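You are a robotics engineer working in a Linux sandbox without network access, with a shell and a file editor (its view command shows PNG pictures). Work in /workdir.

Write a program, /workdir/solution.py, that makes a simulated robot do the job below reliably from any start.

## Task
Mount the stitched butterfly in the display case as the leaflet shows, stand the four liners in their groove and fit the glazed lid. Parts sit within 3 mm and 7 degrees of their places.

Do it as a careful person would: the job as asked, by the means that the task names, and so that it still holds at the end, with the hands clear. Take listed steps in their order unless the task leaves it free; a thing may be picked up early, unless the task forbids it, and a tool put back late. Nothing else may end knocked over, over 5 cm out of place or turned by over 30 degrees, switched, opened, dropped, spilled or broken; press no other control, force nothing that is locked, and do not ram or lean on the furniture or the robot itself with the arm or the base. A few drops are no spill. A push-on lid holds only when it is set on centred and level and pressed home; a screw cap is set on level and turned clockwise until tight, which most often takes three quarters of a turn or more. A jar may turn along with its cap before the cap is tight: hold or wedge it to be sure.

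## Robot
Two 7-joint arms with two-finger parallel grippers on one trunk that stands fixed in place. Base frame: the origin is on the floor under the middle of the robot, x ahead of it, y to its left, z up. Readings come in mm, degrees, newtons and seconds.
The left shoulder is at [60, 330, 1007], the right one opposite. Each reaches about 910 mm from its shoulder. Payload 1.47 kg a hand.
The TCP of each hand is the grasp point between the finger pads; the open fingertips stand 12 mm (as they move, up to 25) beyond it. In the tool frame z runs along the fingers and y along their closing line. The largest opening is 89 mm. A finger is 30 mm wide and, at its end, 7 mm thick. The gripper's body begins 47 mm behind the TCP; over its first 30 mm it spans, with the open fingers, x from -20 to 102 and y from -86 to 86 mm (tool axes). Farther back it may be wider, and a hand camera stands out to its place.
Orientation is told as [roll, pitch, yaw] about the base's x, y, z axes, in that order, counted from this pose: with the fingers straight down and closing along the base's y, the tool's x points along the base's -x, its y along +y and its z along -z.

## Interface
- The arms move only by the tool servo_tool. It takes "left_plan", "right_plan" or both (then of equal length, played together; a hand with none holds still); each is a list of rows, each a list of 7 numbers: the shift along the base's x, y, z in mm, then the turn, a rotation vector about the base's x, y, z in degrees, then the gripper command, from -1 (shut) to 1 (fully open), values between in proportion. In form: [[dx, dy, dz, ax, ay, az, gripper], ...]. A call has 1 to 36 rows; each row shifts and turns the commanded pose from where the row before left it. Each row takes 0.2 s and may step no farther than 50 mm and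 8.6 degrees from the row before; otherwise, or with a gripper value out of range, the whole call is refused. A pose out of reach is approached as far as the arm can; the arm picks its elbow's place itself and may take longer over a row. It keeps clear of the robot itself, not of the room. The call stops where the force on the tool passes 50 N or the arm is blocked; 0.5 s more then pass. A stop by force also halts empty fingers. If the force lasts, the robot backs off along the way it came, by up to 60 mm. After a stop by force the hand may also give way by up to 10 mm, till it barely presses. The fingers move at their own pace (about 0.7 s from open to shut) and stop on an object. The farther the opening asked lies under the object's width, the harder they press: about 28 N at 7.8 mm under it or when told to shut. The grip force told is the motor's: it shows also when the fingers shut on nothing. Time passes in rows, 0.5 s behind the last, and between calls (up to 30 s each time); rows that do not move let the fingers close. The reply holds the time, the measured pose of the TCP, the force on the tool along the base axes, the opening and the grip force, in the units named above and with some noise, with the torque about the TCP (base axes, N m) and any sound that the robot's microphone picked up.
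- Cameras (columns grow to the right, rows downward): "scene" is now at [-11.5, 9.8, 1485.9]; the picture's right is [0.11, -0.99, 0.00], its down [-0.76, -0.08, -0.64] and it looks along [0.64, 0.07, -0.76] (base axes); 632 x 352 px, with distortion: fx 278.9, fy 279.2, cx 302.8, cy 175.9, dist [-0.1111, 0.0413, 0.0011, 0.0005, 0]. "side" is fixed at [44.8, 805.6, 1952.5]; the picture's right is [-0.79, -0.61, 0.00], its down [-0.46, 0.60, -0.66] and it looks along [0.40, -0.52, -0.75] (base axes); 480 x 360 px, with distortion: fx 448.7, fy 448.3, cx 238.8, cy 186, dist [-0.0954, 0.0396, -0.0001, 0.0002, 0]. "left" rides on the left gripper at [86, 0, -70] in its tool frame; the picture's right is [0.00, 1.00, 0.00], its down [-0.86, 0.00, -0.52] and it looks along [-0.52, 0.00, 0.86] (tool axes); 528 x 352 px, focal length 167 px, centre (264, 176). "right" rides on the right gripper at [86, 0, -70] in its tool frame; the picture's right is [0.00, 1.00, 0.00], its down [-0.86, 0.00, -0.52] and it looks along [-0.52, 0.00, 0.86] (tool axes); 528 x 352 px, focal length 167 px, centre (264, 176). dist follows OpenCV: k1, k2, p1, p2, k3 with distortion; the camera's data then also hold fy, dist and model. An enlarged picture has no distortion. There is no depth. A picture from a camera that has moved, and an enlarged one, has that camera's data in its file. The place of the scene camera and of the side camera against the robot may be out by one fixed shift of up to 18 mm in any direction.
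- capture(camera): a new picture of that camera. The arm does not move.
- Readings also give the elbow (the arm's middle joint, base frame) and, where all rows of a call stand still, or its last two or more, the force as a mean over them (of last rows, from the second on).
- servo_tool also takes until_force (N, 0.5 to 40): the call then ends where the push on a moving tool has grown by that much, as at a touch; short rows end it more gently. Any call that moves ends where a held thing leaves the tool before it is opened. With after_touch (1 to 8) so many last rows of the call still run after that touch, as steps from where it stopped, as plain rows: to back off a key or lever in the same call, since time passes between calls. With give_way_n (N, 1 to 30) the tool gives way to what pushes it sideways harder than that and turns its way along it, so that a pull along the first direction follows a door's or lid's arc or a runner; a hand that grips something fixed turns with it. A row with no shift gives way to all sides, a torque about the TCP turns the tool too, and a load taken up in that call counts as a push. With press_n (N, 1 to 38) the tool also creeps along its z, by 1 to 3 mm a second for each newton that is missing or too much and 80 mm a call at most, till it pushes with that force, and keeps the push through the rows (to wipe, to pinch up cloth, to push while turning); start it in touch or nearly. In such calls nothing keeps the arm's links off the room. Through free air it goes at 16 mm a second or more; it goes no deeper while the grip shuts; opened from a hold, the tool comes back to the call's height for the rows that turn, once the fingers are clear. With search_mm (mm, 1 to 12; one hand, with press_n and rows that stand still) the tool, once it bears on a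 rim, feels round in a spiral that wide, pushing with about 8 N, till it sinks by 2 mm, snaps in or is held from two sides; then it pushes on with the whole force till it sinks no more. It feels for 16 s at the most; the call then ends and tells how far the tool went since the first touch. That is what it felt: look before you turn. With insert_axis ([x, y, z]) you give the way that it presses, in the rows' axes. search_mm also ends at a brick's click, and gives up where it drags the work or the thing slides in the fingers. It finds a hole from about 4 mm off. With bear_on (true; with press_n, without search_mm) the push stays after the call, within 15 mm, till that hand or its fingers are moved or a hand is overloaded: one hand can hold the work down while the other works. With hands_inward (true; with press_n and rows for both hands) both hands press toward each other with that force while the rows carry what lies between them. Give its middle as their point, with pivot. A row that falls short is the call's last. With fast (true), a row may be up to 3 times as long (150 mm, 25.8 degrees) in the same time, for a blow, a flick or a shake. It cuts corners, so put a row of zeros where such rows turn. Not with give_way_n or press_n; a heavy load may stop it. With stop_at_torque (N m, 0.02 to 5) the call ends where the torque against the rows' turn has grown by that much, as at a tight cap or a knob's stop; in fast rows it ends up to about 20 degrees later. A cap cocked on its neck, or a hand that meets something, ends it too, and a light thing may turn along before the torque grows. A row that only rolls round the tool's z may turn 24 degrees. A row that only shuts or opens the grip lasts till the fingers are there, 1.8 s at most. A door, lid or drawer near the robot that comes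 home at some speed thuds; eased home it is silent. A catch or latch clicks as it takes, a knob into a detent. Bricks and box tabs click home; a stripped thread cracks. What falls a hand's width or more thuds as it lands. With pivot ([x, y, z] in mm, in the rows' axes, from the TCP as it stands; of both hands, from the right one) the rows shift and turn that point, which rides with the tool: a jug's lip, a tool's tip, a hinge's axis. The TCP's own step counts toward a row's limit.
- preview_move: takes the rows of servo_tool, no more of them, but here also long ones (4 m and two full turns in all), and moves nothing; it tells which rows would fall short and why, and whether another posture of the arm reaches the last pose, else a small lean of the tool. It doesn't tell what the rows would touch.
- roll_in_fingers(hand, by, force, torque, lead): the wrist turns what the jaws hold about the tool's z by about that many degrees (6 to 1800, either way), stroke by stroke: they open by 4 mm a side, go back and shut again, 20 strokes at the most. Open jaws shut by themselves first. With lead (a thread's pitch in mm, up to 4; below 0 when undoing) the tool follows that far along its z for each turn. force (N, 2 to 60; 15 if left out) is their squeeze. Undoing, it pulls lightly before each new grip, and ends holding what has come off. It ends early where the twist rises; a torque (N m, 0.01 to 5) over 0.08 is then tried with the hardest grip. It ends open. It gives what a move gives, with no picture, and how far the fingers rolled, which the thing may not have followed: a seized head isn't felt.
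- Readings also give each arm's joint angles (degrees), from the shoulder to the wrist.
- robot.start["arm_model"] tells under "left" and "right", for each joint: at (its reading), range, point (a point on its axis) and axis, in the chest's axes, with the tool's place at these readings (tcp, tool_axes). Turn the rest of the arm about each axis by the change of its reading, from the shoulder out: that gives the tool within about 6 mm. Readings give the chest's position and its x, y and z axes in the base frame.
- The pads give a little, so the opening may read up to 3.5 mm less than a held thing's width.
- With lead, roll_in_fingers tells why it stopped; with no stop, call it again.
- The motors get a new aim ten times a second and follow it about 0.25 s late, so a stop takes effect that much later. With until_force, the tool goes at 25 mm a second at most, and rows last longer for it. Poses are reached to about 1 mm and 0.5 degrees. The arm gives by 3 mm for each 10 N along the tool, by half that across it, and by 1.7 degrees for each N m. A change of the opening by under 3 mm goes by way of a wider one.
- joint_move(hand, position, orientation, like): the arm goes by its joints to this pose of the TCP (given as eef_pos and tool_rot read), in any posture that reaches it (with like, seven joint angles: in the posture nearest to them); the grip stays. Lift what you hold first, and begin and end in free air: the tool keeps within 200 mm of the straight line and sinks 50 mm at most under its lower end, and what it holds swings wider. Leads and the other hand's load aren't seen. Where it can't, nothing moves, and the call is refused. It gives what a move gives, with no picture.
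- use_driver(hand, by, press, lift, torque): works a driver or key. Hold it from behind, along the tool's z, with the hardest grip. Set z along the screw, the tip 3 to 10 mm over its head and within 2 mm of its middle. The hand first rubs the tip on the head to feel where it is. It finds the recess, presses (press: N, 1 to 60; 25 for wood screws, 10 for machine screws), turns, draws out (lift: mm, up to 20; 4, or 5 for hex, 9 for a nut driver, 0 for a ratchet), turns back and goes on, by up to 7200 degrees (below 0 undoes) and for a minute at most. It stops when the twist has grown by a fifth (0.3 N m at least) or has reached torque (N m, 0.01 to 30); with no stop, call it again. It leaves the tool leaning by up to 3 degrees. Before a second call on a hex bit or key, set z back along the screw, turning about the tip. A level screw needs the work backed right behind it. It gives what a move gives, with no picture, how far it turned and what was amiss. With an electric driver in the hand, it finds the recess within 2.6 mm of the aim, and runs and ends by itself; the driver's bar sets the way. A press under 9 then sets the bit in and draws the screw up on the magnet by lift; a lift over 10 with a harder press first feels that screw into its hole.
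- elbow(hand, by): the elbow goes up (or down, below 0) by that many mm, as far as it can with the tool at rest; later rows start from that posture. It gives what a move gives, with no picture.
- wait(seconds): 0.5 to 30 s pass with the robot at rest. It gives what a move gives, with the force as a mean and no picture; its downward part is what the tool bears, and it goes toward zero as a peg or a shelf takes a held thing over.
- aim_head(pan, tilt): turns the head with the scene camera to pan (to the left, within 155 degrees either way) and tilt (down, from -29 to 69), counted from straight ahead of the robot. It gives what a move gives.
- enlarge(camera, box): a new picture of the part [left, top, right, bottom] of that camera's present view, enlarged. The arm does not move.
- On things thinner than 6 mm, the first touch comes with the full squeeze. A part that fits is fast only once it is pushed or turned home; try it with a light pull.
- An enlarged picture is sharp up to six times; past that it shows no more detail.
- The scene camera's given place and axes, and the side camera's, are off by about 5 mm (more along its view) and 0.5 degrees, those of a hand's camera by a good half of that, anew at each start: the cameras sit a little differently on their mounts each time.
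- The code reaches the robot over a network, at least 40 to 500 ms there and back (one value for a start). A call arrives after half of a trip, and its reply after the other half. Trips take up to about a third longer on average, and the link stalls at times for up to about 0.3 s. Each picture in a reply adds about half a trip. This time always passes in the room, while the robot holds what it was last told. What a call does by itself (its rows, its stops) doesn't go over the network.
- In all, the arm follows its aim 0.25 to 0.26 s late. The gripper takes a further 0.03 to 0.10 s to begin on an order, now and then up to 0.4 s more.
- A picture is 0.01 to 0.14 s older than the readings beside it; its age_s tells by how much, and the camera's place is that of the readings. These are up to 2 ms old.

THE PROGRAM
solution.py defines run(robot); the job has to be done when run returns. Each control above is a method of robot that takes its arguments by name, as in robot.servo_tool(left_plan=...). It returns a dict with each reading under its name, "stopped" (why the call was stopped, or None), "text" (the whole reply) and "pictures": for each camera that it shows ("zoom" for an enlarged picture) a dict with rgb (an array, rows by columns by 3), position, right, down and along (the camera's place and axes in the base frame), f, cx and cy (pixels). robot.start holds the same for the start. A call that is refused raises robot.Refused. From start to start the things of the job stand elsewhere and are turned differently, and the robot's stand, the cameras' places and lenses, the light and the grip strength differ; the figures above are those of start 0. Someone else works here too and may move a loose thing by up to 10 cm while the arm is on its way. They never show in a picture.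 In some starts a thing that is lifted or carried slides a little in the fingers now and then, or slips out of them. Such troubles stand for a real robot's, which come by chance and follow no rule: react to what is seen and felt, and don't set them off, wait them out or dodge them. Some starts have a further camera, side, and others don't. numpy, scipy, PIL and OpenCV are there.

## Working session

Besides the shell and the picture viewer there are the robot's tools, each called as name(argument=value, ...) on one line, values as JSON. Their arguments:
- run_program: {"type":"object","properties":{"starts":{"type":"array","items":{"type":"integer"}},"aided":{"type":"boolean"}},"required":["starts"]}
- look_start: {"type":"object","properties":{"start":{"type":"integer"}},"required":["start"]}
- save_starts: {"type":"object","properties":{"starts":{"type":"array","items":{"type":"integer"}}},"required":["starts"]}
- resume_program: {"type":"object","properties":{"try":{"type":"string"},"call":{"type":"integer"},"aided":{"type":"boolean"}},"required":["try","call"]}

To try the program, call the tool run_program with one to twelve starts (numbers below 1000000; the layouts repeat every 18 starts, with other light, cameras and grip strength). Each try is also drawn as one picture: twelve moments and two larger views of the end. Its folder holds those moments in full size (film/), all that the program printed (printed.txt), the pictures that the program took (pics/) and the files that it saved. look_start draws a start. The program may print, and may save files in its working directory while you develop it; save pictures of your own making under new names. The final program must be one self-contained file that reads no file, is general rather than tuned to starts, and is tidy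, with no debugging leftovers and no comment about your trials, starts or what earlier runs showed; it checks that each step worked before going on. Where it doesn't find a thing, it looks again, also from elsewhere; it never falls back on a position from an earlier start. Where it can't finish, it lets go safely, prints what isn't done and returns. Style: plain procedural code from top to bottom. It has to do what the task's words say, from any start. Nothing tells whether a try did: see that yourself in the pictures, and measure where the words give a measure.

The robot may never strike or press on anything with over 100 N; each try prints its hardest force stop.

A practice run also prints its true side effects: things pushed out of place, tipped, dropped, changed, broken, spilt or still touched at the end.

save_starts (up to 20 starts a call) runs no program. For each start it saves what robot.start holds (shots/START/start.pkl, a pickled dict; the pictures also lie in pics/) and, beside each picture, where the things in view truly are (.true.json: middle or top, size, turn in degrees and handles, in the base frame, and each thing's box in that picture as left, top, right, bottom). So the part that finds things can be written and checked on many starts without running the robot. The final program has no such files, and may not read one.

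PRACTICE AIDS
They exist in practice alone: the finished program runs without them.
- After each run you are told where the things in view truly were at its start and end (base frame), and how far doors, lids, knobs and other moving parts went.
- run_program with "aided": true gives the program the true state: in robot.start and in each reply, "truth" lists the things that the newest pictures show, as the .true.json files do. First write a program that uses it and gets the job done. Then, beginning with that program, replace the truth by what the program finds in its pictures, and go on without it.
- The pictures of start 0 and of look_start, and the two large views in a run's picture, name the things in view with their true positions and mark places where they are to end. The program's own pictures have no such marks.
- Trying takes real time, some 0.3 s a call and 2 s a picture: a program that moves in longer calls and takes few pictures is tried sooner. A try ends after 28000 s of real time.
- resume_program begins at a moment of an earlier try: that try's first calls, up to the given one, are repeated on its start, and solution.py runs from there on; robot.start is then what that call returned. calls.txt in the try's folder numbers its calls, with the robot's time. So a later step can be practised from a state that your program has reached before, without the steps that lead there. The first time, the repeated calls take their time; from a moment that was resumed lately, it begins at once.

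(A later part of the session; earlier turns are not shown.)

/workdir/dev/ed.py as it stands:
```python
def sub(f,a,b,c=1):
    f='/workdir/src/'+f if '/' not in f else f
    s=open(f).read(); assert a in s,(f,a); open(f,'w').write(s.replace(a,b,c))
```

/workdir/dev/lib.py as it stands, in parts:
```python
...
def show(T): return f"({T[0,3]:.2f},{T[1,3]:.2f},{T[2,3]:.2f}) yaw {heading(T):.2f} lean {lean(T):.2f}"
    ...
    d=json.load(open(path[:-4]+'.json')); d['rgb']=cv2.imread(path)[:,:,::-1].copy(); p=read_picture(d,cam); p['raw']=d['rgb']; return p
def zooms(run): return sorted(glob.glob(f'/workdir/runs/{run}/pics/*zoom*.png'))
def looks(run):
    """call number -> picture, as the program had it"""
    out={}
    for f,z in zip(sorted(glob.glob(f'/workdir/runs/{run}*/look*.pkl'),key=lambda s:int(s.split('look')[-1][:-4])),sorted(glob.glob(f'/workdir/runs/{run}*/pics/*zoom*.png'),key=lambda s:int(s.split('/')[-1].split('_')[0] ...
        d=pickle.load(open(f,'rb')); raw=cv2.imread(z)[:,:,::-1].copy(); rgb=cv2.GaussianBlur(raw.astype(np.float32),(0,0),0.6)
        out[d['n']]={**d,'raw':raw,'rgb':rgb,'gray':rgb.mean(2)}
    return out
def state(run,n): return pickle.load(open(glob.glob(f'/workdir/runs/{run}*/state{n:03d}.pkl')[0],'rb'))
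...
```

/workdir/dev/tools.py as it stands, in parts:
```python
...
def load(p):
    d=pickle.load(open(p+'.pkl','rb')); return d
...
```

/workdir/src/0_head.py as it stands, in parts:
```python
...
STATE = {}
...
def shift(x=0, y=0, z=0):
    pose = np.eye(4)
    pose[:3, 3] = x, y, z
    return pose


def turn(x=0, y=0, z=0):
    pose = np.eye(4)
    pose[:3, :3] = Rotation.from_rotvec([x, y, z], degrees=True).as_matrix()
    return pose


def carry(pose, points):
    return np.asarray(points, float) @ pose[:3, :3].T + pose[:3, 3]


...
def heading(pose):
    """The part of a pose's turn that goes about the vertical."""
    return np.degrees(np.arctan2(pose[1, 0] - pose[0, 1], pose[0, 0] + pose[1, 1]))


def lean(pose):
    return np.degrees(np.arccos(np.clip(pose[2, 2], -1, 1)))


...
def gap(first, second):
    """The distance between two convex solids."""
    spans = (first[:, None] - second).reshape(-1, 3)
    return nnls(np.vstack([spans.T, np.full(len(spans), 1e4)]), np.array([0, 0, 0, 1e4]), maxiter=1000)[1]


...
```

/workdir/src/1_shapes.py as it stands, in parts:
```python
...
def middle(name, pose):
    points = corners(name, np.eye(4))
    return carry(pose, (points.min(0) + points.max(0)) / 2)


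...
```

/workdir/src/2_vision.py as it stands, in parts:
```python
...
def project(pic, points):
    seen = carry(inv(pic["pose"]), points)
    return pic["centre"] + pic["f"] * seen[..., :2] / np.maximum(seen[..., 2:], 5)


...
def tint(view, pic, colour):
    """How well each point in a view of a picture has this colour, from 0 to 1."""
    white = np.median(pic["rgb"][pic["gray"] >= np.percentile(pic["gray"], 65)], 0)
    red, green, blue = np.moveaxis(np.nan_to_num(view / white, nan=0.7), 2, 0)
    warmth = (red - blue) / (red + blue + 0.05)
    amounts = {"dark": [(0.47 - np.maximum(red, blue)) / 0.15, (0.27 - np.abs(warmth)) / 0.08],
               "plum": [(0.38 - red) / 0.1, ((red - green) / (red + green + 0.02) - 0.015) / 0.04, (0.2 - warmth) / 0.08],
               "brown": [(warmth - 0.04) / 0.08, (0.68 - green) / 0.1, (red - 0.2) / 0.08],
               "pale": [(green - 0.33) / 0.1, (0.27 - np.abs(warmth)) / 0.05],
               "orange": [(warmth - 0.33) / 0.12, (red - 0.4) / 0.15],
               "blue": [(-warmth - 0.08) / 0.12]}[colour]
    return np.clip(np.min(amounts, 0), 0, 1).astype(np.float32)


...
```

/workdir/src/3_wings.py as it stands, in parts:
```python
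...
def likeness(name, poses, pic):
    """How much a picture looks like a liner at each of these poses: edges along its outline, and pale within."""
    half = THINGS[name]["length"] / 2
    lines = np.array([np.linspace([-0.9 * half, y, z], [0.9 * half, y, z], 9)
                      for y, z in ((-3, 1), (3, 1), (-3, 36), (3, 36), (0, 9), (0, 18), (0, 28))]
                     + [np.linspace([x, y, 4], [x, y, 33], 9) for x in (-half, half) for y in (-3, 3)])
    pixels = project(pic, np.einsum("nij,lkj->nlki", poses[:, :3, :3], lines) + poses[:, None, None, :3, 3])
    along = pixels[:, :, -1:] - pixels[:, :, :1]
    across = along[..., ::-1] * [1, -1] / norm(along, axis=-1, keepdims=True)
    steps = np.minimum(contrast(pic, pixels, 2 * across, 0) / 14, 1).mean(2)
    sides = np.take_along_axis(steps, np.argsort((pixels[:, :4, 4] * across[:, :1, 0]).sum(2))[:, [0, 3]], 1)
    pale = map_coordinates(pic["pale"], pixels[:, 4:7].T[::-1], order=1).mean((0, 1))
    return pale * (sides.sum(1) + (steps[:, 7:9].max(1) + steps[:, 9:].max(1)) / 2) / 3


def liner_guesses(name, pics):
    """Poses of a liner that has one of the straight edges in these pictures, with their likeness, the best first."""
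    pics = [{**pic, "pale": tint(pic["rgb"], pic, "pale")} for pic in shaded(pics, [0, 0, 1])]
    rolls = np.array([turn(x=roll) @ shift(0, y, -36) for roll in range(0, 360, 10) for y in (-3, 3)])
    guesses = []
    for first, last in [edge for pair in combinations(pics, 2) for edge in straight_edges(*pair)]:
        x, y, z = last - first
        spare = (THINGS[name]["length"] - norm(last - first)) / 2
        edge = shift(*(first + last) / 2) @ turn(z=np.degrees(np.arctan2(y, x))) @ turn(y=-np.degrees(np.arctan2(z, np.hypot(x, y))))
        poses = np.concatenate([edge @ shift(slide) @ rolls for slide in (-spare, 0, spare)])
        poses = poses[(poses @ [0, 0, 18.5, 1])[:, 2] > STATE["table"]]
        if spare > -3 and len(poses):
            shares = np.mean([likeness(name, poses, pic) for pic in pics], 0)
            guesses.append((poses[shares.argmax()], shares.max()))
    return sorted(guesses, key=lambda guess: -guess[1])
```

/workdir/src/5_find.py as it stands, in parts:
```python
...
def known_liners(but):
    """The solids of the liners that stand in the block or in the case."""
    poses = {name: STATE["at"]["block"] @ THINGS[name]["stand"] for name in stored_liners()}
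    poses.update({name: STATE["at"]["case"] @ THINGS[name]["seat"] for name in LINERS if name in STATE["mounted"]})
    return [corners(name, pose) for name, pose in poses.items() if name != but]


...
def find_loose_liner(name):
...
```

View /workdir/pics/a.png

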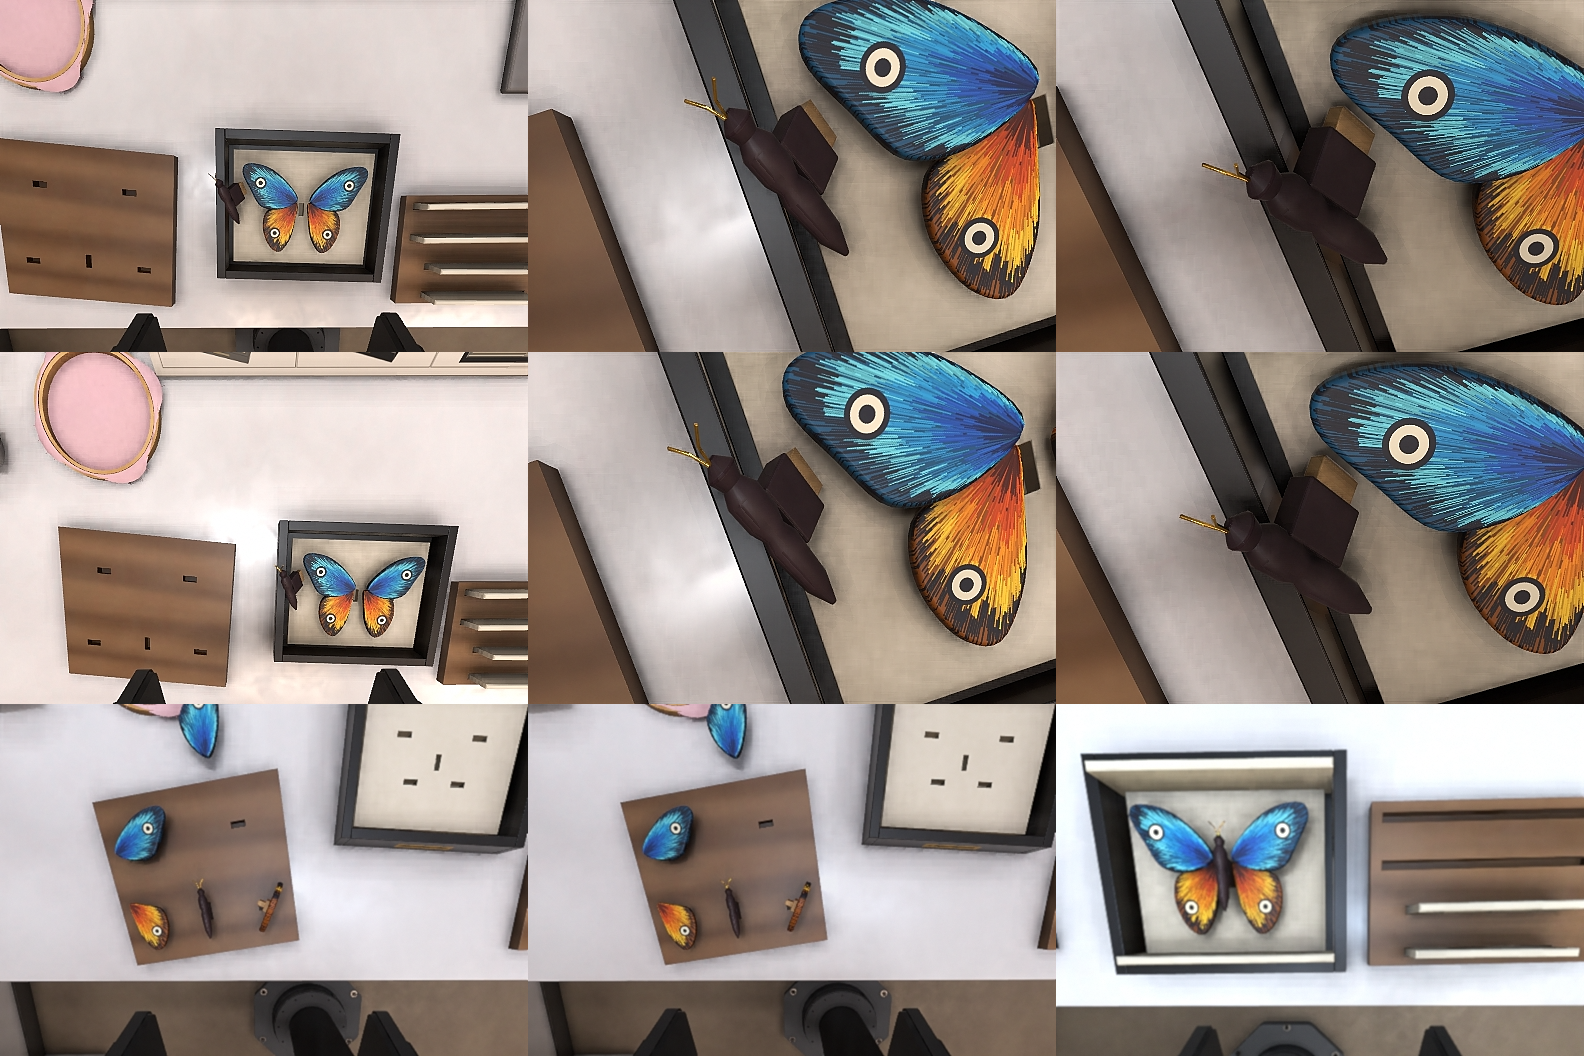

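```bash
cd /workdir/dev; cat > v5.py <<'EOF'
from lib import *
import re
# all identify_body calls
cases=[]
for f in sorted(glob.glob('/workdir/runs/02*/log.txt')):
    run=f.split('/')[-2]; lines=open(f).read().split('\n'); truth=None
    for i,l in enumerate(lines):
        for m in re.finditer(r'butterfly body\[(\d+), (-?\d+), (\d+)\]y(-?\d+)t(\d+)',l): truth=[int(x) for x in m.groups()]
        m=re.match(r'\[(\d+)\] +> identify_body \(([-\d.]+),([-\d.]+),([-\d.]+)\|([-\d.]+)',l)
        if m:
            v=[float(x) for x in m.groups()]; cases.append((run,int(v[0]),shift(*v[1:4])@turn(z=v[4]),truth))
pickle.dump(cases,open('bodycases.pkl','wb'))
for c in cases: print(c[0],c[1],show(c[2]),c[3])
EOF
python3 v5.py | awk '{print $1,$2,$3,$8,$9,$10,$11,$12}' | column -c 200
cat > v6.py <<'EOF'
from lib import *
import re
for f in sorted(glob.glob('/workdir/runs/02[0-3]*/log.txt'))+glob.glob('/workdir/runs/01[4-6]*/log.txt'):
    run=f.split('/')[-2]; m=re.search(r'fit block \[(\d+)\] \(([-\d.]+),([-\d.]+),([-\d.]+)\|([-\d.]+)',open(f).read()); v=[float(x) for x in m.groups()]
    d=pickle.load(open(f'/workdir/runs/{run}/look{int(v[0]):03d}.pkl','rb')); k=sorted(int(s.split('look')[-1][:-4]) for s in glob.glob(f'/workdir/runs/{run}/look*.pkl')).index(int(v[0]))
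    raw=cv2.imread(sorted(glob.glob(f'/workdir/runs/{run}/pics/*zoom*.png'),key=lambda s:int(s.split('/')[-1].split('_')[0]))[k])[:,:,::-1]; rgb=cv2.GaussianBlur(raw.astype(np.float32),(0,0),0.6); p={**d,'rgb':rgb,'gray':rgb.mean(2)}
    B=shift(*v[1:4])@turn(z=v[4]); white=np.median(rgb[p['gray']>=np.percentile(p['gray'],65)],0)
    def col(P):
        px=project(p,carry(B,P)).round().astype(int); c=np.median(rgb[px[:,1].clip(0,351),px[:,0].clip(0,527)],0)/white; return f"{(c[0]-c[2])/(c[0]+c[2]+.05):5.2f}/{c[1]:.2f}"
    xs=np.linspace(-50,50,11)
    print(run,'top',col([[x,18,41.5] for x in xs]),'side',col([[x,51,28] for x in xs]),col([[x,-51,28] for x in xs]),'table',col([[102,x,0] for x in xs]),col([[-102,x,0] for x in xs]),col([[x,-72,0] for x in xs]))
EOF
python3 v6.py
```

```text
020_start18 top  0.05/1.04 side  0.23/0.33  0.12/0.36 table -0.02/0.92  0.00/0.94 -0.01/0.94
020_start22 top  0.05/1.01 side  0.15/0.40  0.06/0.38 table -0.01/0.93 -0.01/0.89 -0.02/0.93
020_start28 top  0.04/1.06 side  0.21/0.28  0.09/0.22 table -0.03/0.89 -0.01/0.91 -0.02/0.94
020_start29 top  0.05/1.01 side  0.17/0.33  0.10/0.27 table -0.02/0.90 -0.02/0.85 -0.01/0.88
021_start108 top  0.06/1.02 side  0.18/0.36  0.08/0.47 table -0.01/0.88  0.01/0.81 -0.01/0.93
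021_start120 top  0.05/1.07 side  0.22/0.33  0.12/0.34 table -0.01/0.98 -0.02/0.89 -0.01/0.95
021_start122 top  0.05/0.98 side  0.21/0.29  0.11/0.29 table -0.02/0.95  0.00/0.85 -0.02/0.94
021_start124 top  0.04/1.00 side  0.20/0.31  0.04/0.51 table  0.01/0.87 -0.02/0.92 -0.00/0.87
022_start22 top  0.08/0.42 side -0.02/0.62  0.06/0.45 table -0.01/0.92 -0.01/0.86  0.05/1.01
022_start28 top  0.04/1.05 side  0.21/0.29  0.11/0.20 table -0.03/0.90 -0.02/0.92 -0.02/0.94
022_start29 top  0.05/1.00 side  0.17/0.31  0.09/0.29 table -0.02/0.91 -0.02/0.85 -0.01/0.88
022_start43 top  0.04/1.07 side  0.16/0.39  0.08/0.42 table -0.00/0.97 -0.02/0.90 -0.01/0.91
023_start22 top  0.08/0.43 side -0.03/0.64  0.06/0.45 table -0.02/0.93 -0.01/0.86  0.05/1.03
023_start28 top  0.04/1.07 side  0.21/0.28  0.16/0.17 table -0.03/0.90 -0.02/0.91 -0.02/0.94
023_start29 top  0.05/1.00 side  0.16/0.33  0.10/0.27 table -0.01/0.90 -0.02/0.87 -0.01/0.88
023_start43 top  0.04/1.06 side  0.16/0.40  0.08/0.47 table -0.01/0.97 -0.02/0.89 -0.02/0.92
016_start3 top  0.03/1.02 side  0.20/0.36  0.13/0.32 table -0.01/0.92  0.01/0.83 -0.00/0.93
016_start8 top  0.05/0.99 side  0.23/0.28  0.12/0.27 table -0.02/0.92 -0.02/0.91 -0.01/0.88
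014_start22 top  0.04/1.03 side  0.15/0.41  0.07/0.40 table -0.01/0.93 -0.02/0.89 -0.01/0.92
015_start47 top  0.05/1.01 side  0.16/0.38  0.07/0.39 table -0.01/0.93 -0.03/0.90 -0.01/0.87
014_start31 top  0.05/0.99 side  0.20/0.33  0.10/0.35 table -0.02/0.91 -0.01/0.88 -0.01/0.89
015_start45 top  0.04/1.00 side  0.19/0.32  0.11/0.28 table -0.03/0.94 -0.02/0.89 -0.02/0.93
016_start5 top  0.04/1.09 side  0.17/0.43  0.12/0.32 table -0.02/0.96 -0.01/0.93 -0.01/0.97
016_start1 top  0.04/1.00 side  0.15/0.39  0.10/0.26 table -0.01/0.90 -0.02/0.90 -0.02/0.88
014_start24 top  0.05/1.02 side  0.16/0.36  0.13/0.30 table  0.01/0.91 -0.02/0.92 -0.00/0.88
014_start20 top  0.05/1.01 side  0.22/0.31  0.14/0.30 table -0.01/0.92 -0.00/0.87 -0.01/0.89
015_start43 top  0.04/1.04 side  0.17/0.39  0.12/0.26 table -0.01/0.95 -0.02/0.92 -0.01/0.92
015_start38 top  0.05/1.00 side  0.18/0.38  0.14/0.28 table -0.00/0.91 -0.00/0.90 -0.01/0.86bash: column: command not found
```

```bash
cd /workdir/dev; python3 - <<'EOF'
from ed import sub
sub('2_vision.py','"pale": [(green - 0.33) / 0.1, (0.27 - np.abs(warmth)) / 0.05]','"cream": [(green - 0.2) / 0.12, (0.29 - warmth) / 0.05, (warmth - 0.012) / 0.02]')
sub('3_wings.py','"pale": tint(pic["rgb"], pic, "pale")','"cream": tint(cv2.GaussianBlur(pic["rgb"], (0, 0), 1), pic, "cream")')
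sub('3_wings.py','pale = map_coordinates(pic["pale"]','cream = map_coordinates(pic["cream"]')
sub('3_wings.py','return pale *','return cream *')
sub('3_wings.py','and pale within','and cream within')
EOF
cat > v7.py <<'EOF'
from lib import *
import re,time
for f in sorted(glob.glob('/workdir/runs/0[12]*/log.txt')):
    run=f.split('/')[-2]
    if len(sys.argv)>1 and not any(run.startswith(a) for a in sys.argv[1:]): continue
    txt=open(f).read(); L=None
    for m in re.finditer(r'\[(\d+)\] +> find_loose_liner (\w+ liner)',txt):
        n,name=int(m[1]),m[2]
        if not os.path.exists(f'/workdir/runs/{run}/state{n:03d}.pkl'): continue
        e=re.search(r'\[(\d+)\] +< find_loose_liner (\S+)',txt[m.end():]); L=L or looks(run); STATE.update(state(run,n))
        ks=[k for k in sorted(L) if n<k<=(int(e[1]) if e else 1e9)]; pics=[L[k] for k in ks[:3]]
        G=liner_guesses(name,pics); others=known_liners(name)
        G=[(p,s) for p,s in G if all(gap(middle(name,p)[None],o)>4 for o in others)]
        print(run,n,name,'was',e and e[2],len(ks)); last=None
        for p,s in G[:12]:
            c=middle(name,p)
            if last is None or norm(c-last)>6: print('    ',c,round(heading(p)),round(lean(p)),round(s,2))
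            last=c
        it=iter([[L[k] for k in ks[i:i+3]] for i in range(0,len(ks)-2,3)])
        three_views=lambda *a: next(it)
        try: P=find_loose_liner(name); print('  ->',show(P),middle(name,P))
        except (StopIteration,Unfinished): print('  -> none')
EOF
python3 v7.py 2>&1 | head -90
```

```text
021_start108 295 near liner was (627.2,-208.9,744.4|91.9,1.1) 24
     [ 625.41 -207.66  765.72] -88 0 0.93
     [ 623.4  -209.02  768.42] -88 10 0.88
     [ 625.98 -207.65  762.24] 92 0 0.87
     [ 668.12 -198.43  753.27] -88 10 0.86
     [ 646.35 -208.38  782.33] -88 80 0.82
     [ 667.44 -204.69  764.43] 92 10 0.81
     [ 646.41 -208.75  783.83] -87 90 0.81
Traceback (most recent call last):
  File "/workdir/dev/v7.py", line 21, in <module>
    try: P=find_loose_liner(name); print('  ->',show(P),middle(name,P))
           ~~~~~~~~~~~~~~~~^^^^^^
  File "/workdir/src/5_find.py", line 218, in find_loose_liner
    pics, results, tried = three_views(place, 145), [], []
                           ~~~~~~~~~~~^^^^^^^^^^^^
  File "/workdir/src/5_find.py", line 212, in three_views
    return [look_down(hand, place, radius, 220, *view) for view in ((-30, 20, 0), (70, 4, 0), (70, 4, -70 * SIDE[hand]))]
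            ~~~~~~~~~^^^^^^^^^^^^^^^^^^^^^^^^^^^^^^^^^
  File "/workdir/src/4_robot.py", line 158, in look_down
    make_ready(hand)
    ~~~~~~~~~~^^^^^^
  File "/workdir/src/4_robot.py", line 117, in make_ready
    park(OTHER[hand])
    ~~~~^^^^^^^^^^^^^
  File "/workdir/src/4_robot.py", line 106, in park
    if hand_pose(hand)[2, 3] < STATE["table"] + 140:
       ~~~~~~~~~^^^^^^
  File "/workdir/src/4_robot.py", line 19, in hand_pose
    pose = shift(*STATE["read"][hand + "_eef_pos"])
                  ~~~~~^^^^^^^^
KeyError: 'read'
```

```bash
cd /workdir/dev; sed -i 's/three_views=lambda \*a: next(it)/import lib; lib.three_views=lambda *a: next(it)/' v7.py; python3 v7.py 2>&1 | awk '/^     /{if(k++<4)print;next}{k=0;print}' | head -70;  grep -h "liner\[" /workdir/runs/017*/log.txt /workdir/runs/018*/log.txt | head -4 | cut -c1-150
```

```text
021_start108 295 near liner was (627.2,-208.9,744.4|91.9,1.1) 24
     [ 625.41 -207.66  765.72] -88 0 0.93
     [ 623.4  -209.02  768.42] -88 10 0.88
     [ 625.98 -207.65  762.24] 92 0 0.87
     [ 668.12 -198.43  753.27] -88 10 0.86
  -> (624.79,-208.78,745.42) yaw -87.93 lean 1.50 [ 625.28 -208.76  763.91]
021_start120 317 left liner was (433.0,-260.4,745.1|-94.9,3.0) 3
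     [ 434.99 -259.98  764.4 ] -95 0 0.97
     [ 432.33 -260.09  776.83] 85 0 0.86
     [ 398.62 -253.29  782.6 ] 86 20 0.77
     [ 436.3  -255.83  787.86] -95 0 0.75
  -> (433.04,-260.35,745.06) yaw -94.88 lean 2.99 [ 434.   -260.38  763.53]
023_start22 419 far liner was (584.8,-221.5,759.0|-85.6,12.5) 3
     [ 585.43 -225.42  780.38] -85 9 0.91
     [ 585.39 -220.36  770.  ] -86 14 0.88
     [ 585.88 -229.07  777.18] -85 10 0.88
     [ 586.07 -224.29  762.92] -85 9 0.84
  -> (584.79,-221.47,759.00) yaw -85.60 lean 12.49 [ 584.97 -225.47  777.06]
023_start22 440 far liner was (585.7,-224.6,758.0|95.2,12.4) 3
     [619.29 -60.71 741.07] 93 40 0.81
     [ 585.34 -225.64  776.6 ] 95 13 0.75
     [502.01 -67.34 740.27] -86 30 0.74
     [618.79 -60.47 741.09] 92 60 0.73
  -> (585.69,-224.58,757.96) yaw 95.16 lean 12.40 [ 585.88 -228.55  776.02]
023_start29 366 near liner was (621.0,-250.9,753.5|-90.0,0.3) 3
     [ 619.32 -255.2   761.99] -90 179 0.93
     [ 621.13 -251.54  772.52] -90 1 0.93
     [ 621.9  -255.23  769.16] 90 1 0.92
     [ 545.84 -260.08  748.05] -89 20 0.87
  -> (621.02,-250.91,753.53) yaw -89.99 lean 0.30 [ 621.06 -250.82  772.03]
023_start29 415 left liner was (608.9,-175.5,739.7|1.0,26.1) 6
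     [676.21 -35.03 800.42] -89 20 0.78
     [675.12 -52.82 791.05] -89 1 0.77
     [678.49 -68.74 789.94] -89 10 0.71
     [617.92   7.34 763.45] 1 60 0.67
  -> none
[69]     T display case[560, -70, 756]y-88t0 hind wing[449, 141, 755]y-91t0 fore wing[612, 134, 753]y3t0 hind wing[452, 273, 755]y-91t0 fore wing[544,
[84]     T long liner[553, -228, 777]y-88t13 butterfly leaflet[830, -35, 873]y-90t0 embroidery hoop[704, 238, 744]y-20t0
[99]       T long liner[636, -69, 797]y91t0
[103]      T long liner[635, -67, 791]y92t1
```

```bash
cd /workdir/src; wc -l *; cat 0_head.py 1_shapes.py 2_vision.py
```

```text
   91 0_head.py
  111 1_shapes.py
  164 2_vision.py
  169 3_wings.py
  160 4_robot.py
  258 5_find.py
  229 6_hold.py
  307 7_job.py
 1489 total
"""Mounts the butterfly in the display case, stands the liners in their groove and fits the lid.

Poses are 4x4 matrices in the base frame (mm, degrees). A thing's frame lies in the middle of its underside,
with x along its long side and z up. A hand's frame lies at the TCP, with x along the closing line,
y toward its camera and z back along the fingers.
"""
from itertools import combinations, product

import cv2
import numpy as np
from numpy.linalg import inv, norm
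from scipy.ndimage import map_coordinates
from scipy.optimize import least_squares, nnls
from scipy.spatial import ConvexHull
from scipy.spatial.transform import Rotation

STATE = {}


# ---------------------------------------------------------------- geometry

def shift(x=0, y=0, z=0):
    pose = np.eye(4)
    pose[:3, 3] = x, y, z
    return pose


def turn(x=0, y=0, z=0):
    pose = np.eye(4)
    pose[:3, :3] = Rotation.from_rotvec([x, y, z], degrees=True).as_matrix()
    return pose


def carry(pose, points):
    return np.asarray(points, float) @ pose[:3, :3].T + pose[:3, 3]


def nudged(pose, change):
    return pose @ shift(*change[:3]) @ turn(*change[3:])


def rotvec(matrix):
    return Rotation.from_matrix(matrix[:3, :3]).as_rotvec(degrees=True)


def offset(first, second):
    """The shift and turn that lead from the first pose to the second, in the first one's axes."""
    between = inv(first) @ second
    return np.r_[between[:3, 3], rotvec(between)]


def wrapped(angle, period=360):
    return (angle + period / 2) % period - period / 2


def heading(pose):
    """The part of a pose's turn that goes about the vertical."""
    return np.degrees(np.arctan2(pose[1, 0] - pose[0, 1], pose[0, 0] + pose[1, 1]))


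def lean(pose):
    return np.degrees(np.arccos(np.clip(pose[2, 2], -1, 1)))


def upright(pose, z=None):
    return shift(pose[0, 3], pose[1, 3], pose[2, 3] if z is None else z) @ turn(z=heading(pose))


def gap(first, second):
    """The distance between two convex solids."""
    spans = (first[:, None] - second).reshape(-1, 3)
    return nnls(np.vstack([spans.T, np.full(len(spans), 1e4)]), np.array([0, 0, 0, 1e4]), maxiter=1000)[1]


def crowding(firsts, seconds, margin):
    """By how much, in sum, solids of two lists come nearer to each other than the margin."""
    bounds = [np.array([[solid.min(0), solid.max(0)] for solid in group]) for group in (firsts, seconds)]
    apart = np.maximum(bounds[0][:, None, 0] - bounds[1][:, 1], bounds[1][:, 0] - bounds[0][:, None, 1]).max(2)
    return sum(max(0, margin - gap(firsts[one], seconds[two])) for one, two in np.argwhere(apart < margin))


def solve(misfit, spread, noise):
    """The change that makes the misfits smallest, outliers aside; spread tells how far each unknown may be off."""
    spread = np.asarray(spread, float)
    free = np.eye(len(spread))[spread > 0] * spread

    def costs(unknown):
        error = misfit(unknown @ free) / noise
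        return np.r_[np.sign(error) * np.sqrt(np.log1p(error ** 2)), unknown]
    return least_squares(costs, np.zeros(len(free)), method="lm", xtol=1e-4, ftol=1e-4).x @ free


# ---------------------------------------------------------------- the things; a shape is a list of convex solids

def box(xs, ys, zs):
    return np.array([[x, y, z] for x in xs for y in ys for z in zs], float)


def slab(length, width, low, high, x=0, y=0):
    return box((x - length / 2, x + length / 2), (y - width / 2, y + width / 2), {low, high})


def walls(length, width, thick, low, high):
    return ([slab(length, thick, low, high, y=side * (width - thick) / 2) for side in (-1, 1)]
            + [slab(thick, width, low, high, x=side * (length - thick) / 2) for side in (-1, 1)])


def ring(radius, count=16):
    angles = np.arange(count) * 2 * np.pi / count
    return radius * np.stack([np.cos(angles), np.sin(angles), 0 * angles], 1)


def spindle(*stations):
    return np.vstack([ring(radius)[:, [0, 2, 1]] * [1, 1, 1.2] + [0, y, 28] for y, radius in stations])


def wing(side, colour, top, outline, eye, root, slot, grip, width, heel):
    """A wing from the measures of the left one; side is 1 for that and -1 for its mirror image."""
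    mirror = np.array([side, 1, 1])
    outline = np.c_[np.reshape(outline, (-1, 2)), np.zeros(len(outline) // 2)] * mirror
    return {"kind": "wing", "hand": "left", "pattern": (colour, 48, 28, 0, 26), "top": top, "outline": outline,
            "shape": [np.vstack([outline + [0, 0, top], outline + [0, 0, top - 7]]), slab(20, 12, 8, top - 7), slab(14, 5, 0, 8)],
            "eye": [*eye, 0] * mirror, "root": [*root, 0] * mirror, "seat": shift(side * slot[0], slot[1], FLOOR),
            "foot": slab(14, 5, 0, 0), "rim": PAD, "heel": (shift(z=heel[0]) @ turn(z=90) @ turn(x=180), heel[1]), "width": width,
            "grip": shift(side * grip[0], grip[1], top - grip[2]) @ turn(z=side * grip[3])}


def liner(length, row, seat, rim):
    return {"kind": "liner", "hand": "right", "top": 37, "length": length, "stand": shift(0, row, GROOVE), "seat": seat, "rim": rim,
            "foot": slab(length, 6, 0, 0),
            "shape": [np.vstack([slab(length, 6, 1, 36), slab(length - 2, 4, 0, 37)])],
            "strip": np.vstack([slab(length, 6, 36, 36), slab(length - 2, 4, 37, 37)]),
            "heel": (shift(z=12) @ turn(z=90) @ turn(x=180), 6), "grip": shift(z=28) @ turn(z=90), "width": 6}


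GROOVE, FLOOR, PAD, WALL, LINED = 4.5, 6, 14, 32, 42
HIND = {"colour": "orange", "top": 19, "eye": (-5.25, -7.8), "root": (17.2, 25), "slot": (-24.8, -18.8),
        "grip": (-0.9, 5.2, 7.5, -8.5), "width": 35, "heel": (6.5, 5),
        "outline": (18.5, 26, 19, 23, 13.8, -9.8, 10, -19.7, 5, -26.8, -0.8, -29.4, -6.5, -26.8, -12, -20.8,
                    -16, -12.5, -18.6, 2.2, -17.5, 11, -13.8, 17.4, 15.5, 26.5)}
FORE = {"colour": "blue", "top": 26, "eye": (-9.3, 4.8), "root": (29.9, -14.7), "slot": (-38.15, 22.65),
        "grip": (0.2, -2.7, 5.5, 48), "width": 37.5, "heel": (15, 12),
        "outline": (30.9, -13.1, 23.5, 1.2, 14.7, 10, 3.7, 18.2, -7.3, 22.6, -18.3, 24.5, -24.8, 23, -28.2, 16.8,
                    -12.3, -15.1, -6.2, -20.6, 0.4, -22.5, 9.2, -22.7, 19.1, -20.6, 27.9, -16.4)}
THINGS = {
    "left hind wing": wing(1, **HIND),
    "right hind wing": wing(-1, **HIND),
    "left fore wing": wing(1, **FORE),
    "right fore wing": wing(-1, **FORE),
    "body": {"kind": "body", "hand": "left", "top": 34, "seat": shift(z=FLOOR), "rim": PAD, "grip": shift(z=23.5), "width": 10,
             "pattern": ("plum", 48, 8, 0, 30), "foot": slab(5, 14, 0, 0), "heel": (shift(z=16) @ turn(x=180), 8),
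             "shape": [spindle((-30.1, 0.85), (-19.6, 4), (-4.3, 4.6), (0.6, 3.65)),
                       spindle((0.6, 3.65), (5.2, 4.95), (13, 4.8), (17.6, 2.8)),
                       spindle((17.6, 2.8), (21.2, 4.1), (25.2, 0.85)),
                       slab(7.9, 19.8, 7.9, 26), np.vstack([slab(5, 13.6, 1, 7.9), slab(3, 11.6, 0, 0)])]},
    "far liner": liner(169, 54, shift(0, 66.75, GROOVE), WALL),
    "near liner": liner(169, 18, shift(0, -66.75, GROOVE), WALL),
    "left liner": liner(126, -18, shift(-81.75, 0, GROOVE) @ turn(z=90), LINED),
    "right liner": liner(126, -54, shift(81.75, 0, GROOVE) @ turn(z=90), LINED),
    "lid": {"kind": "lid", "hand": "right", "top": 28, "seat": shift(z=WALL), "rim": LINED, "foot": slab(172, 142, 0, 0),
            "shape": walls(190, 160, 9, 0.5, 28), "grip": shift(0, -75.5, 17) @ turn(z=90), "width": 9,
            "pattern": ("dark", 190, 160, 10, 16)},
    "case": {"kind": "case", "pattern": ("dark", 190, 160, 10, 16),
             "shape": [np.vstack(parts) for parts in zip(walls(190.3, 160.3, 10, PAD, WALL), walls(190.3, 160.3, 16.6, PAD, PAD),
                                                         walls(190.3, 160.3, 0.1, 0, 0))]
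             + [slab(14.6, 5.6, PAD, PAD, side * x, y) for x, y in (HIND["slot"], FORE["slot"]) for side in (-1, 1)]
             + [slab(5.6, 14.6, PAD, PAD)]},
    "block": {"kind": "block", "shape": [slab(190, 132, 0, 14)], "pattern": ("brown", 190, 132, 0, 14)},
    "board": {"kind": "board", "shape": [slab(200, 180, 0, 14)], "pattern": ("brown", 200, 180, 0, 14)},
}
WINGS, LINERS = [[name for name in THINGS if name.endswith(kind)] for kind in ("wing", "liner")]
PARTS = [*WINGS, "body", *LINERS, "lid"]


def solids(name, pose):
    return [carry(pose, solid) for solid in THINGS[name]["shape"]]


def corners(name, pose):
    return np.vstack(solids(name, pose))


def middle(name, pose):
    points = corners(name, np.eye(4))
    return carry(pose, (points.min(0) + points.max(0)) / 2)


def finger_length(width):
    """How far the fingertips stand beyond the TCP at this opening."""
    return np.interp(width, [0, 22, 44, 62, 89], [24.6, 25, 23.8, 20.8, 12])


def gripper(pose, width):
    tip, pad = -finger_length(width), width / 2
    half = [box((pad, pad + 6.5), (-16, 16), (tip, tip + 40)), box((pad, pad + 13), (-9, 9), (tip + 7, tip + 45)),
            np.vstack([box((pad, pad + 16), (-10, 10), [tip + 40]), box((pad + 5, pad / 1.5 + 58), (-10, 10), [tip + 70])])]
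    return [carry(pose, solid * [side, 1, 1]) for solid in half for side in (-1, 1)]


def housing(pose):
    """Solids around a hand's camera and its body."""
    return [carry(pose, slab(40, 40, 55, 90, y=90)), carry(pose, np.vstack([ring(40, 8) + [0, 0, 50], ring(55, 8) + [0, 0, 250]]))]

# ---------------------------------------------------------------- pictures

def read_picture(shot, camera):
    given = shift(*shot["position"])
    given[:3, :3] = Rotation.from_matrix(np.stack([shot["right"], shot["down"], shot["along"]], 1)).as_matrix()
    rgb = cv2.GaussianBlur(shot["rgb"].astype(np.float32), (0, 0), 0.6)
    return {"given": given, "pose": nudged(given, STATE["mount"][camera]), "f": shot["f"],
            "centre": np.array([shot["cx"], shot["cy"]]) - 0.5, "rgb": rgb, "gray": rgb.mean(2), "blockers": []}


def shaded(pics, weights):
    """The pictures, with their brightness mixed from red, green and blue in this way."""
    return [{**pic, "gray": pic["rgb"] @ np.float32(weights)} for pic in pics]


def without(pics, covered):
    """The pictures, with what these solids cover left out of any fit."""
    return [{**pic, "blockers": pic["blockers"] + covered} for pic in pics]


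def project(pic, points):
    seen = carry(inv(pic["pose"]), points)
    return pic["centre"] + pic["f"] * seen[..., :2] / np.maximum(seen[..., 2:], 5)


def on_plane(pic, pixels, plane):
    """Where the rays through these pixels meet the plane z = 0 of a frame, in that frame."""
    camera = inv(plane) @ pic["pose"]
    rays = np.c_[(pixels - pic["centre"]) / pic["f"], np.ones(len(pixels))] @ camera[:3, :3].T
    return camera[:3, 3] - rays * camera[2, 3] / rays[:, 2:]


def plan_grid(half, step):
    """The points of a square plan view that reaches so far from a frame's origin."""
    ticks = np.arange(-round(half / step), round(half / step) + 1) * step
    return np.stack(np.broadcast_arrays(ticks[None], -ticks[:, None], 0.0), -1)


def plan_view(pic, plane, grid):
    pixels = project(pic, carry(plane, grid)).astype(np.float32)
    return cv2.remap(pic["rgb"], pixels[..., 0], pixels[..., 1], cv2.INTER_LINEAR, borderValue=(np.nan,) * 3)


def hull(pic, solid):
    """A solid's outline in a picture: the corners' numbers, their pixels and the outward normals of the sides."""
    pixels = project(pic, solid)
    order = cv2.convexHull(pixels.astype(np.float32), returnPoints=False).ravel()
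    sides = np.roll(pixels[order], -1, 0) - pixels[order]
    return order, pixels[order], sides[:, ::-1] * [1, -1] / (norm(sides, axis=1)[:, None] + 1e-9)


def outside(outline, pixels):
    _, corners, normals = outline
    return (pixels @ normals.T - (corners * normals).sum(1)).max(1)


def outline_points(shape, cover, pose, pic):
    """Points along a shape's outline where nothing covers it, their outward normals and the size of a pixel there."""
    hulls = [hull(pic, carry(pose, solid)) for solid in shape]
    points, normals, owners = [], [], []
    for number, (solid, (order, _, out)) in enumerate(zip(shape, hulls)):
        for first, second, normal in zip(solid[order], solid[np.roll(order, -1)], out):
            count = round(0.9 * norm(second - first) ** 0.65)
            points += [first + (second - first) * (k + 1) / (count + 1) for k in range(count)]
            normals += [normal] * count
            owners += [number] * count
    points, normals = np.array(points), np.array(normals)
    pixels = project(pic, carry(pose, points))
    size = carry(inv(pic["pose"]) @ pose, points)[:, 2] / pic["f"]
    seen = (size > 0) & (pixels > 4).all(1) & (pixels < np.array(pic["gray"].shape[::-1]) - 5).all(1)
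    for number, outline in enumerate(hulls):
        seen &= (outside(outline, pixels + 2 * normals) > 0) | (np.array(owners) == number)
    for solid in pic["blockers"] + [carry(pose, solid) for solid in cover]:
        seen &= outside(hull(pic, solid), pixels) * size > 1
    return points[seen], normals[seen], size[seen]


def contrast(pic, pixels, outward, tone):
    """The step in brightness across these pixels. Tone is -1 for a dark thing, 1 for a light one, 0 for either."""
    inner, outer = [map_coordinates(pic["gray"], (pixels + side * outward).T[::-1], order=1, mode="nearest").T for side in (-1, 1)]
    return np.maximum(tone * (inner - outer), 0) if tone else np.abs(inner - outer)


def edge_marks(shape, tone, cover, pose, pic, reach):
    """Looks for edges across a shape's outline, so far to either side."""
    points, normals, size = outline_points(shape, cover, pose, pic)
    pixels = project(pic, carry(pose, points))
    steps = np.linspace(-1, 1, 41) * np.maximum(reach / size, 2.5)[:, None]
    rise = contrast(pic, pixels[:, None] + normals[:, None] * steps[..., None], 0.8 * normals[:, None], tone)
    best = (rise * (1 - 0.4 * np.linspace(-1, 1, 41) ** 2)).argmax(1)
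    peak, place = [values[np.arange(len(points)), best][:, None] for values in (rise, steps)]
    weight = np.maximum(rise - 0.6 * peak, 0) * (np.abs(steps - place) < 2.5) + 1e-9
    found = pixels + normals * ((weight * steps).sum(1) / weight.sum(1))[:, None]
    sharp = (peak[:, 0] > 5) & (best > 0) & (best < 40)
    return {"points": points[sharp], "normals": normals[sharp], "found": found[sharp], "size": size[sharp],
            "sought": len(points)}


def edge_misfit(marks, pose, pic):
    return ((project(pic, carry(pose, marks["points"])) - marks["found"]) * marks["normals"]).sum(1) * marks["size"]


def fit(outlines, pose, pics, spread, reach):
    """Draws outlines (shape, tone, cover) onto their edges in the pictures. Gives the pose and the share that matches."""
    for now in [r for r in (16, 10, 6, 4, 2.5, 1.5, 1) if r <= reach]:
        marks = [(edge_marks(*outline, pose, pic, now), pic) for outline in outlines for pic in pics]
        pose = nudged(pose, solve(lambda change: np.concatenate(
            [edge_misfit(m, nudged(pose, change), pic) for m, pic in marks]), spread, now / 5))
    hits = sum((np.abs(edge_misfit(m, pose, pic)) < 0.35 + m["size"] / 2).sum() for m, pic in marks)
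    return pose, hits / max(20, sum(m["sought"] for m, _ in marks))


def best_fit(results):
    return max(results, key=lambda result: result[1])


def tint(view, pic, colour):
    """How well each point in a view of a picture has this colour, from 0 to 1."""
    white = np.median(pic["rgb"][pic["gray"] >= np.percentile(pic["gray"], 65)], 0)
    red, green, blue = np.moveaxis(np.nan_to_num(view / white, nan=0.7), 2, 0)
    warmth = (red - blue) / (red + blue + 0.05)
    amounts = {"dark": [(0.47 - np.maximum(red, blue)) / 0.15, (0.27 - np.abs(warmth)) / 0.08],
               "plum": [(0.38 - red) / 0.1, ((red - green) / (red + green + 0.02) - 0.015) / 0.04, (0.2 - warmth) / 0.08],
               "brown": [(warmth - 0.04) / 0.08, (0.68 - green) / 0.1, (red - 0.2) / 0.08],
               "cream": [(green - 0.2) / 0.12, (0.29 - warmth) / 0.05, (warmth - 0.012) / 0.02],
               "orange": [(warmth - 0.33) / 0.12, (red - 0.4) / 0.15],
               "blue": [(-warmth - 0.08) / 0.12]}[colour]
    return np.clip(np.min(amounts, 0), 0, 1).astype(np.float32)


def front_edge(pic):
    """How far ahead of the robot the light table top begins."""
    points = np.stack(np.broadcast_arrays(np.arange(200.0, 700, 2)[:, None], np.arange(-520.0, 400, 10), STATE["table"]), -1)
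    light = np.percentile(np.nan_to_num(plan_view(pic, shift(), points)).min(2), 80, axis=1)
    return points[light < 0.8 * np.median(light[-40:]), 0, 0].max(initial=200)


def sightings(name, pic, around, half):
    """Rough poses of what has a thing's colour and size in a picture, the best first."""
    colour, length, width, band, height = THINGS[name]["pattern"]
    step, margin = (4, 20) if length > 100 else (2, 8)
    plane = shift(around[0], around[1], STATE["table"] + height)
    grid, small = plan_grid(half + length / 2, step), plan_grid(0.7 * length + 2 * margin, step)
    values = tint(plan_view(pic, plane, grid), pic, colour)
    headings, scores = np.arange(-180, 0, 5), []
    for angle in headings:
        local = carry(turn(z=-angle), small)[..., :2]
        beyond = np.abs(local) - [length / 2, width / 2]
        depth, end = beyond.max(2), beyond.argmax(2)
        border = (depth > 0.5 * margin) & (depth < 1.5 * margin)
        regions = [(depth < 0) & (depth > -(band or width))]
        regions += [border | (depth < -band - margin)] if band else [
            border & (end == axis) & (side * local[..., axis] > 0) for axis in (0, 1) for side in (-1, 1)]
        own, *near = [cv2.filter2D(values, -1, np.float32(region / region.sum())) for region in regions]
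        scores.append(own - (np.max(near, 0) + np.mean(near, 0)) / 2)
    on_table = (norm(grid, axis=2) < half) & (grid[..., 0] + around[0] > STATE["edge"] + 10)
    best, poses = np.max(scores, 0) * on_table, []
    while len(poses) < 4 and best.max() > 0.2:
        spot = np.unravel_index(best.argmax(), best.shape)
        poses.append(plane @ shift(*grid[spot][:2], -height) @ turn(z=headings[np.argmax([s[spot] for s in scores])]))
        best[norm(grid - grid[spot], axis=2) < 0.85 * length] = 0
    return poses
```

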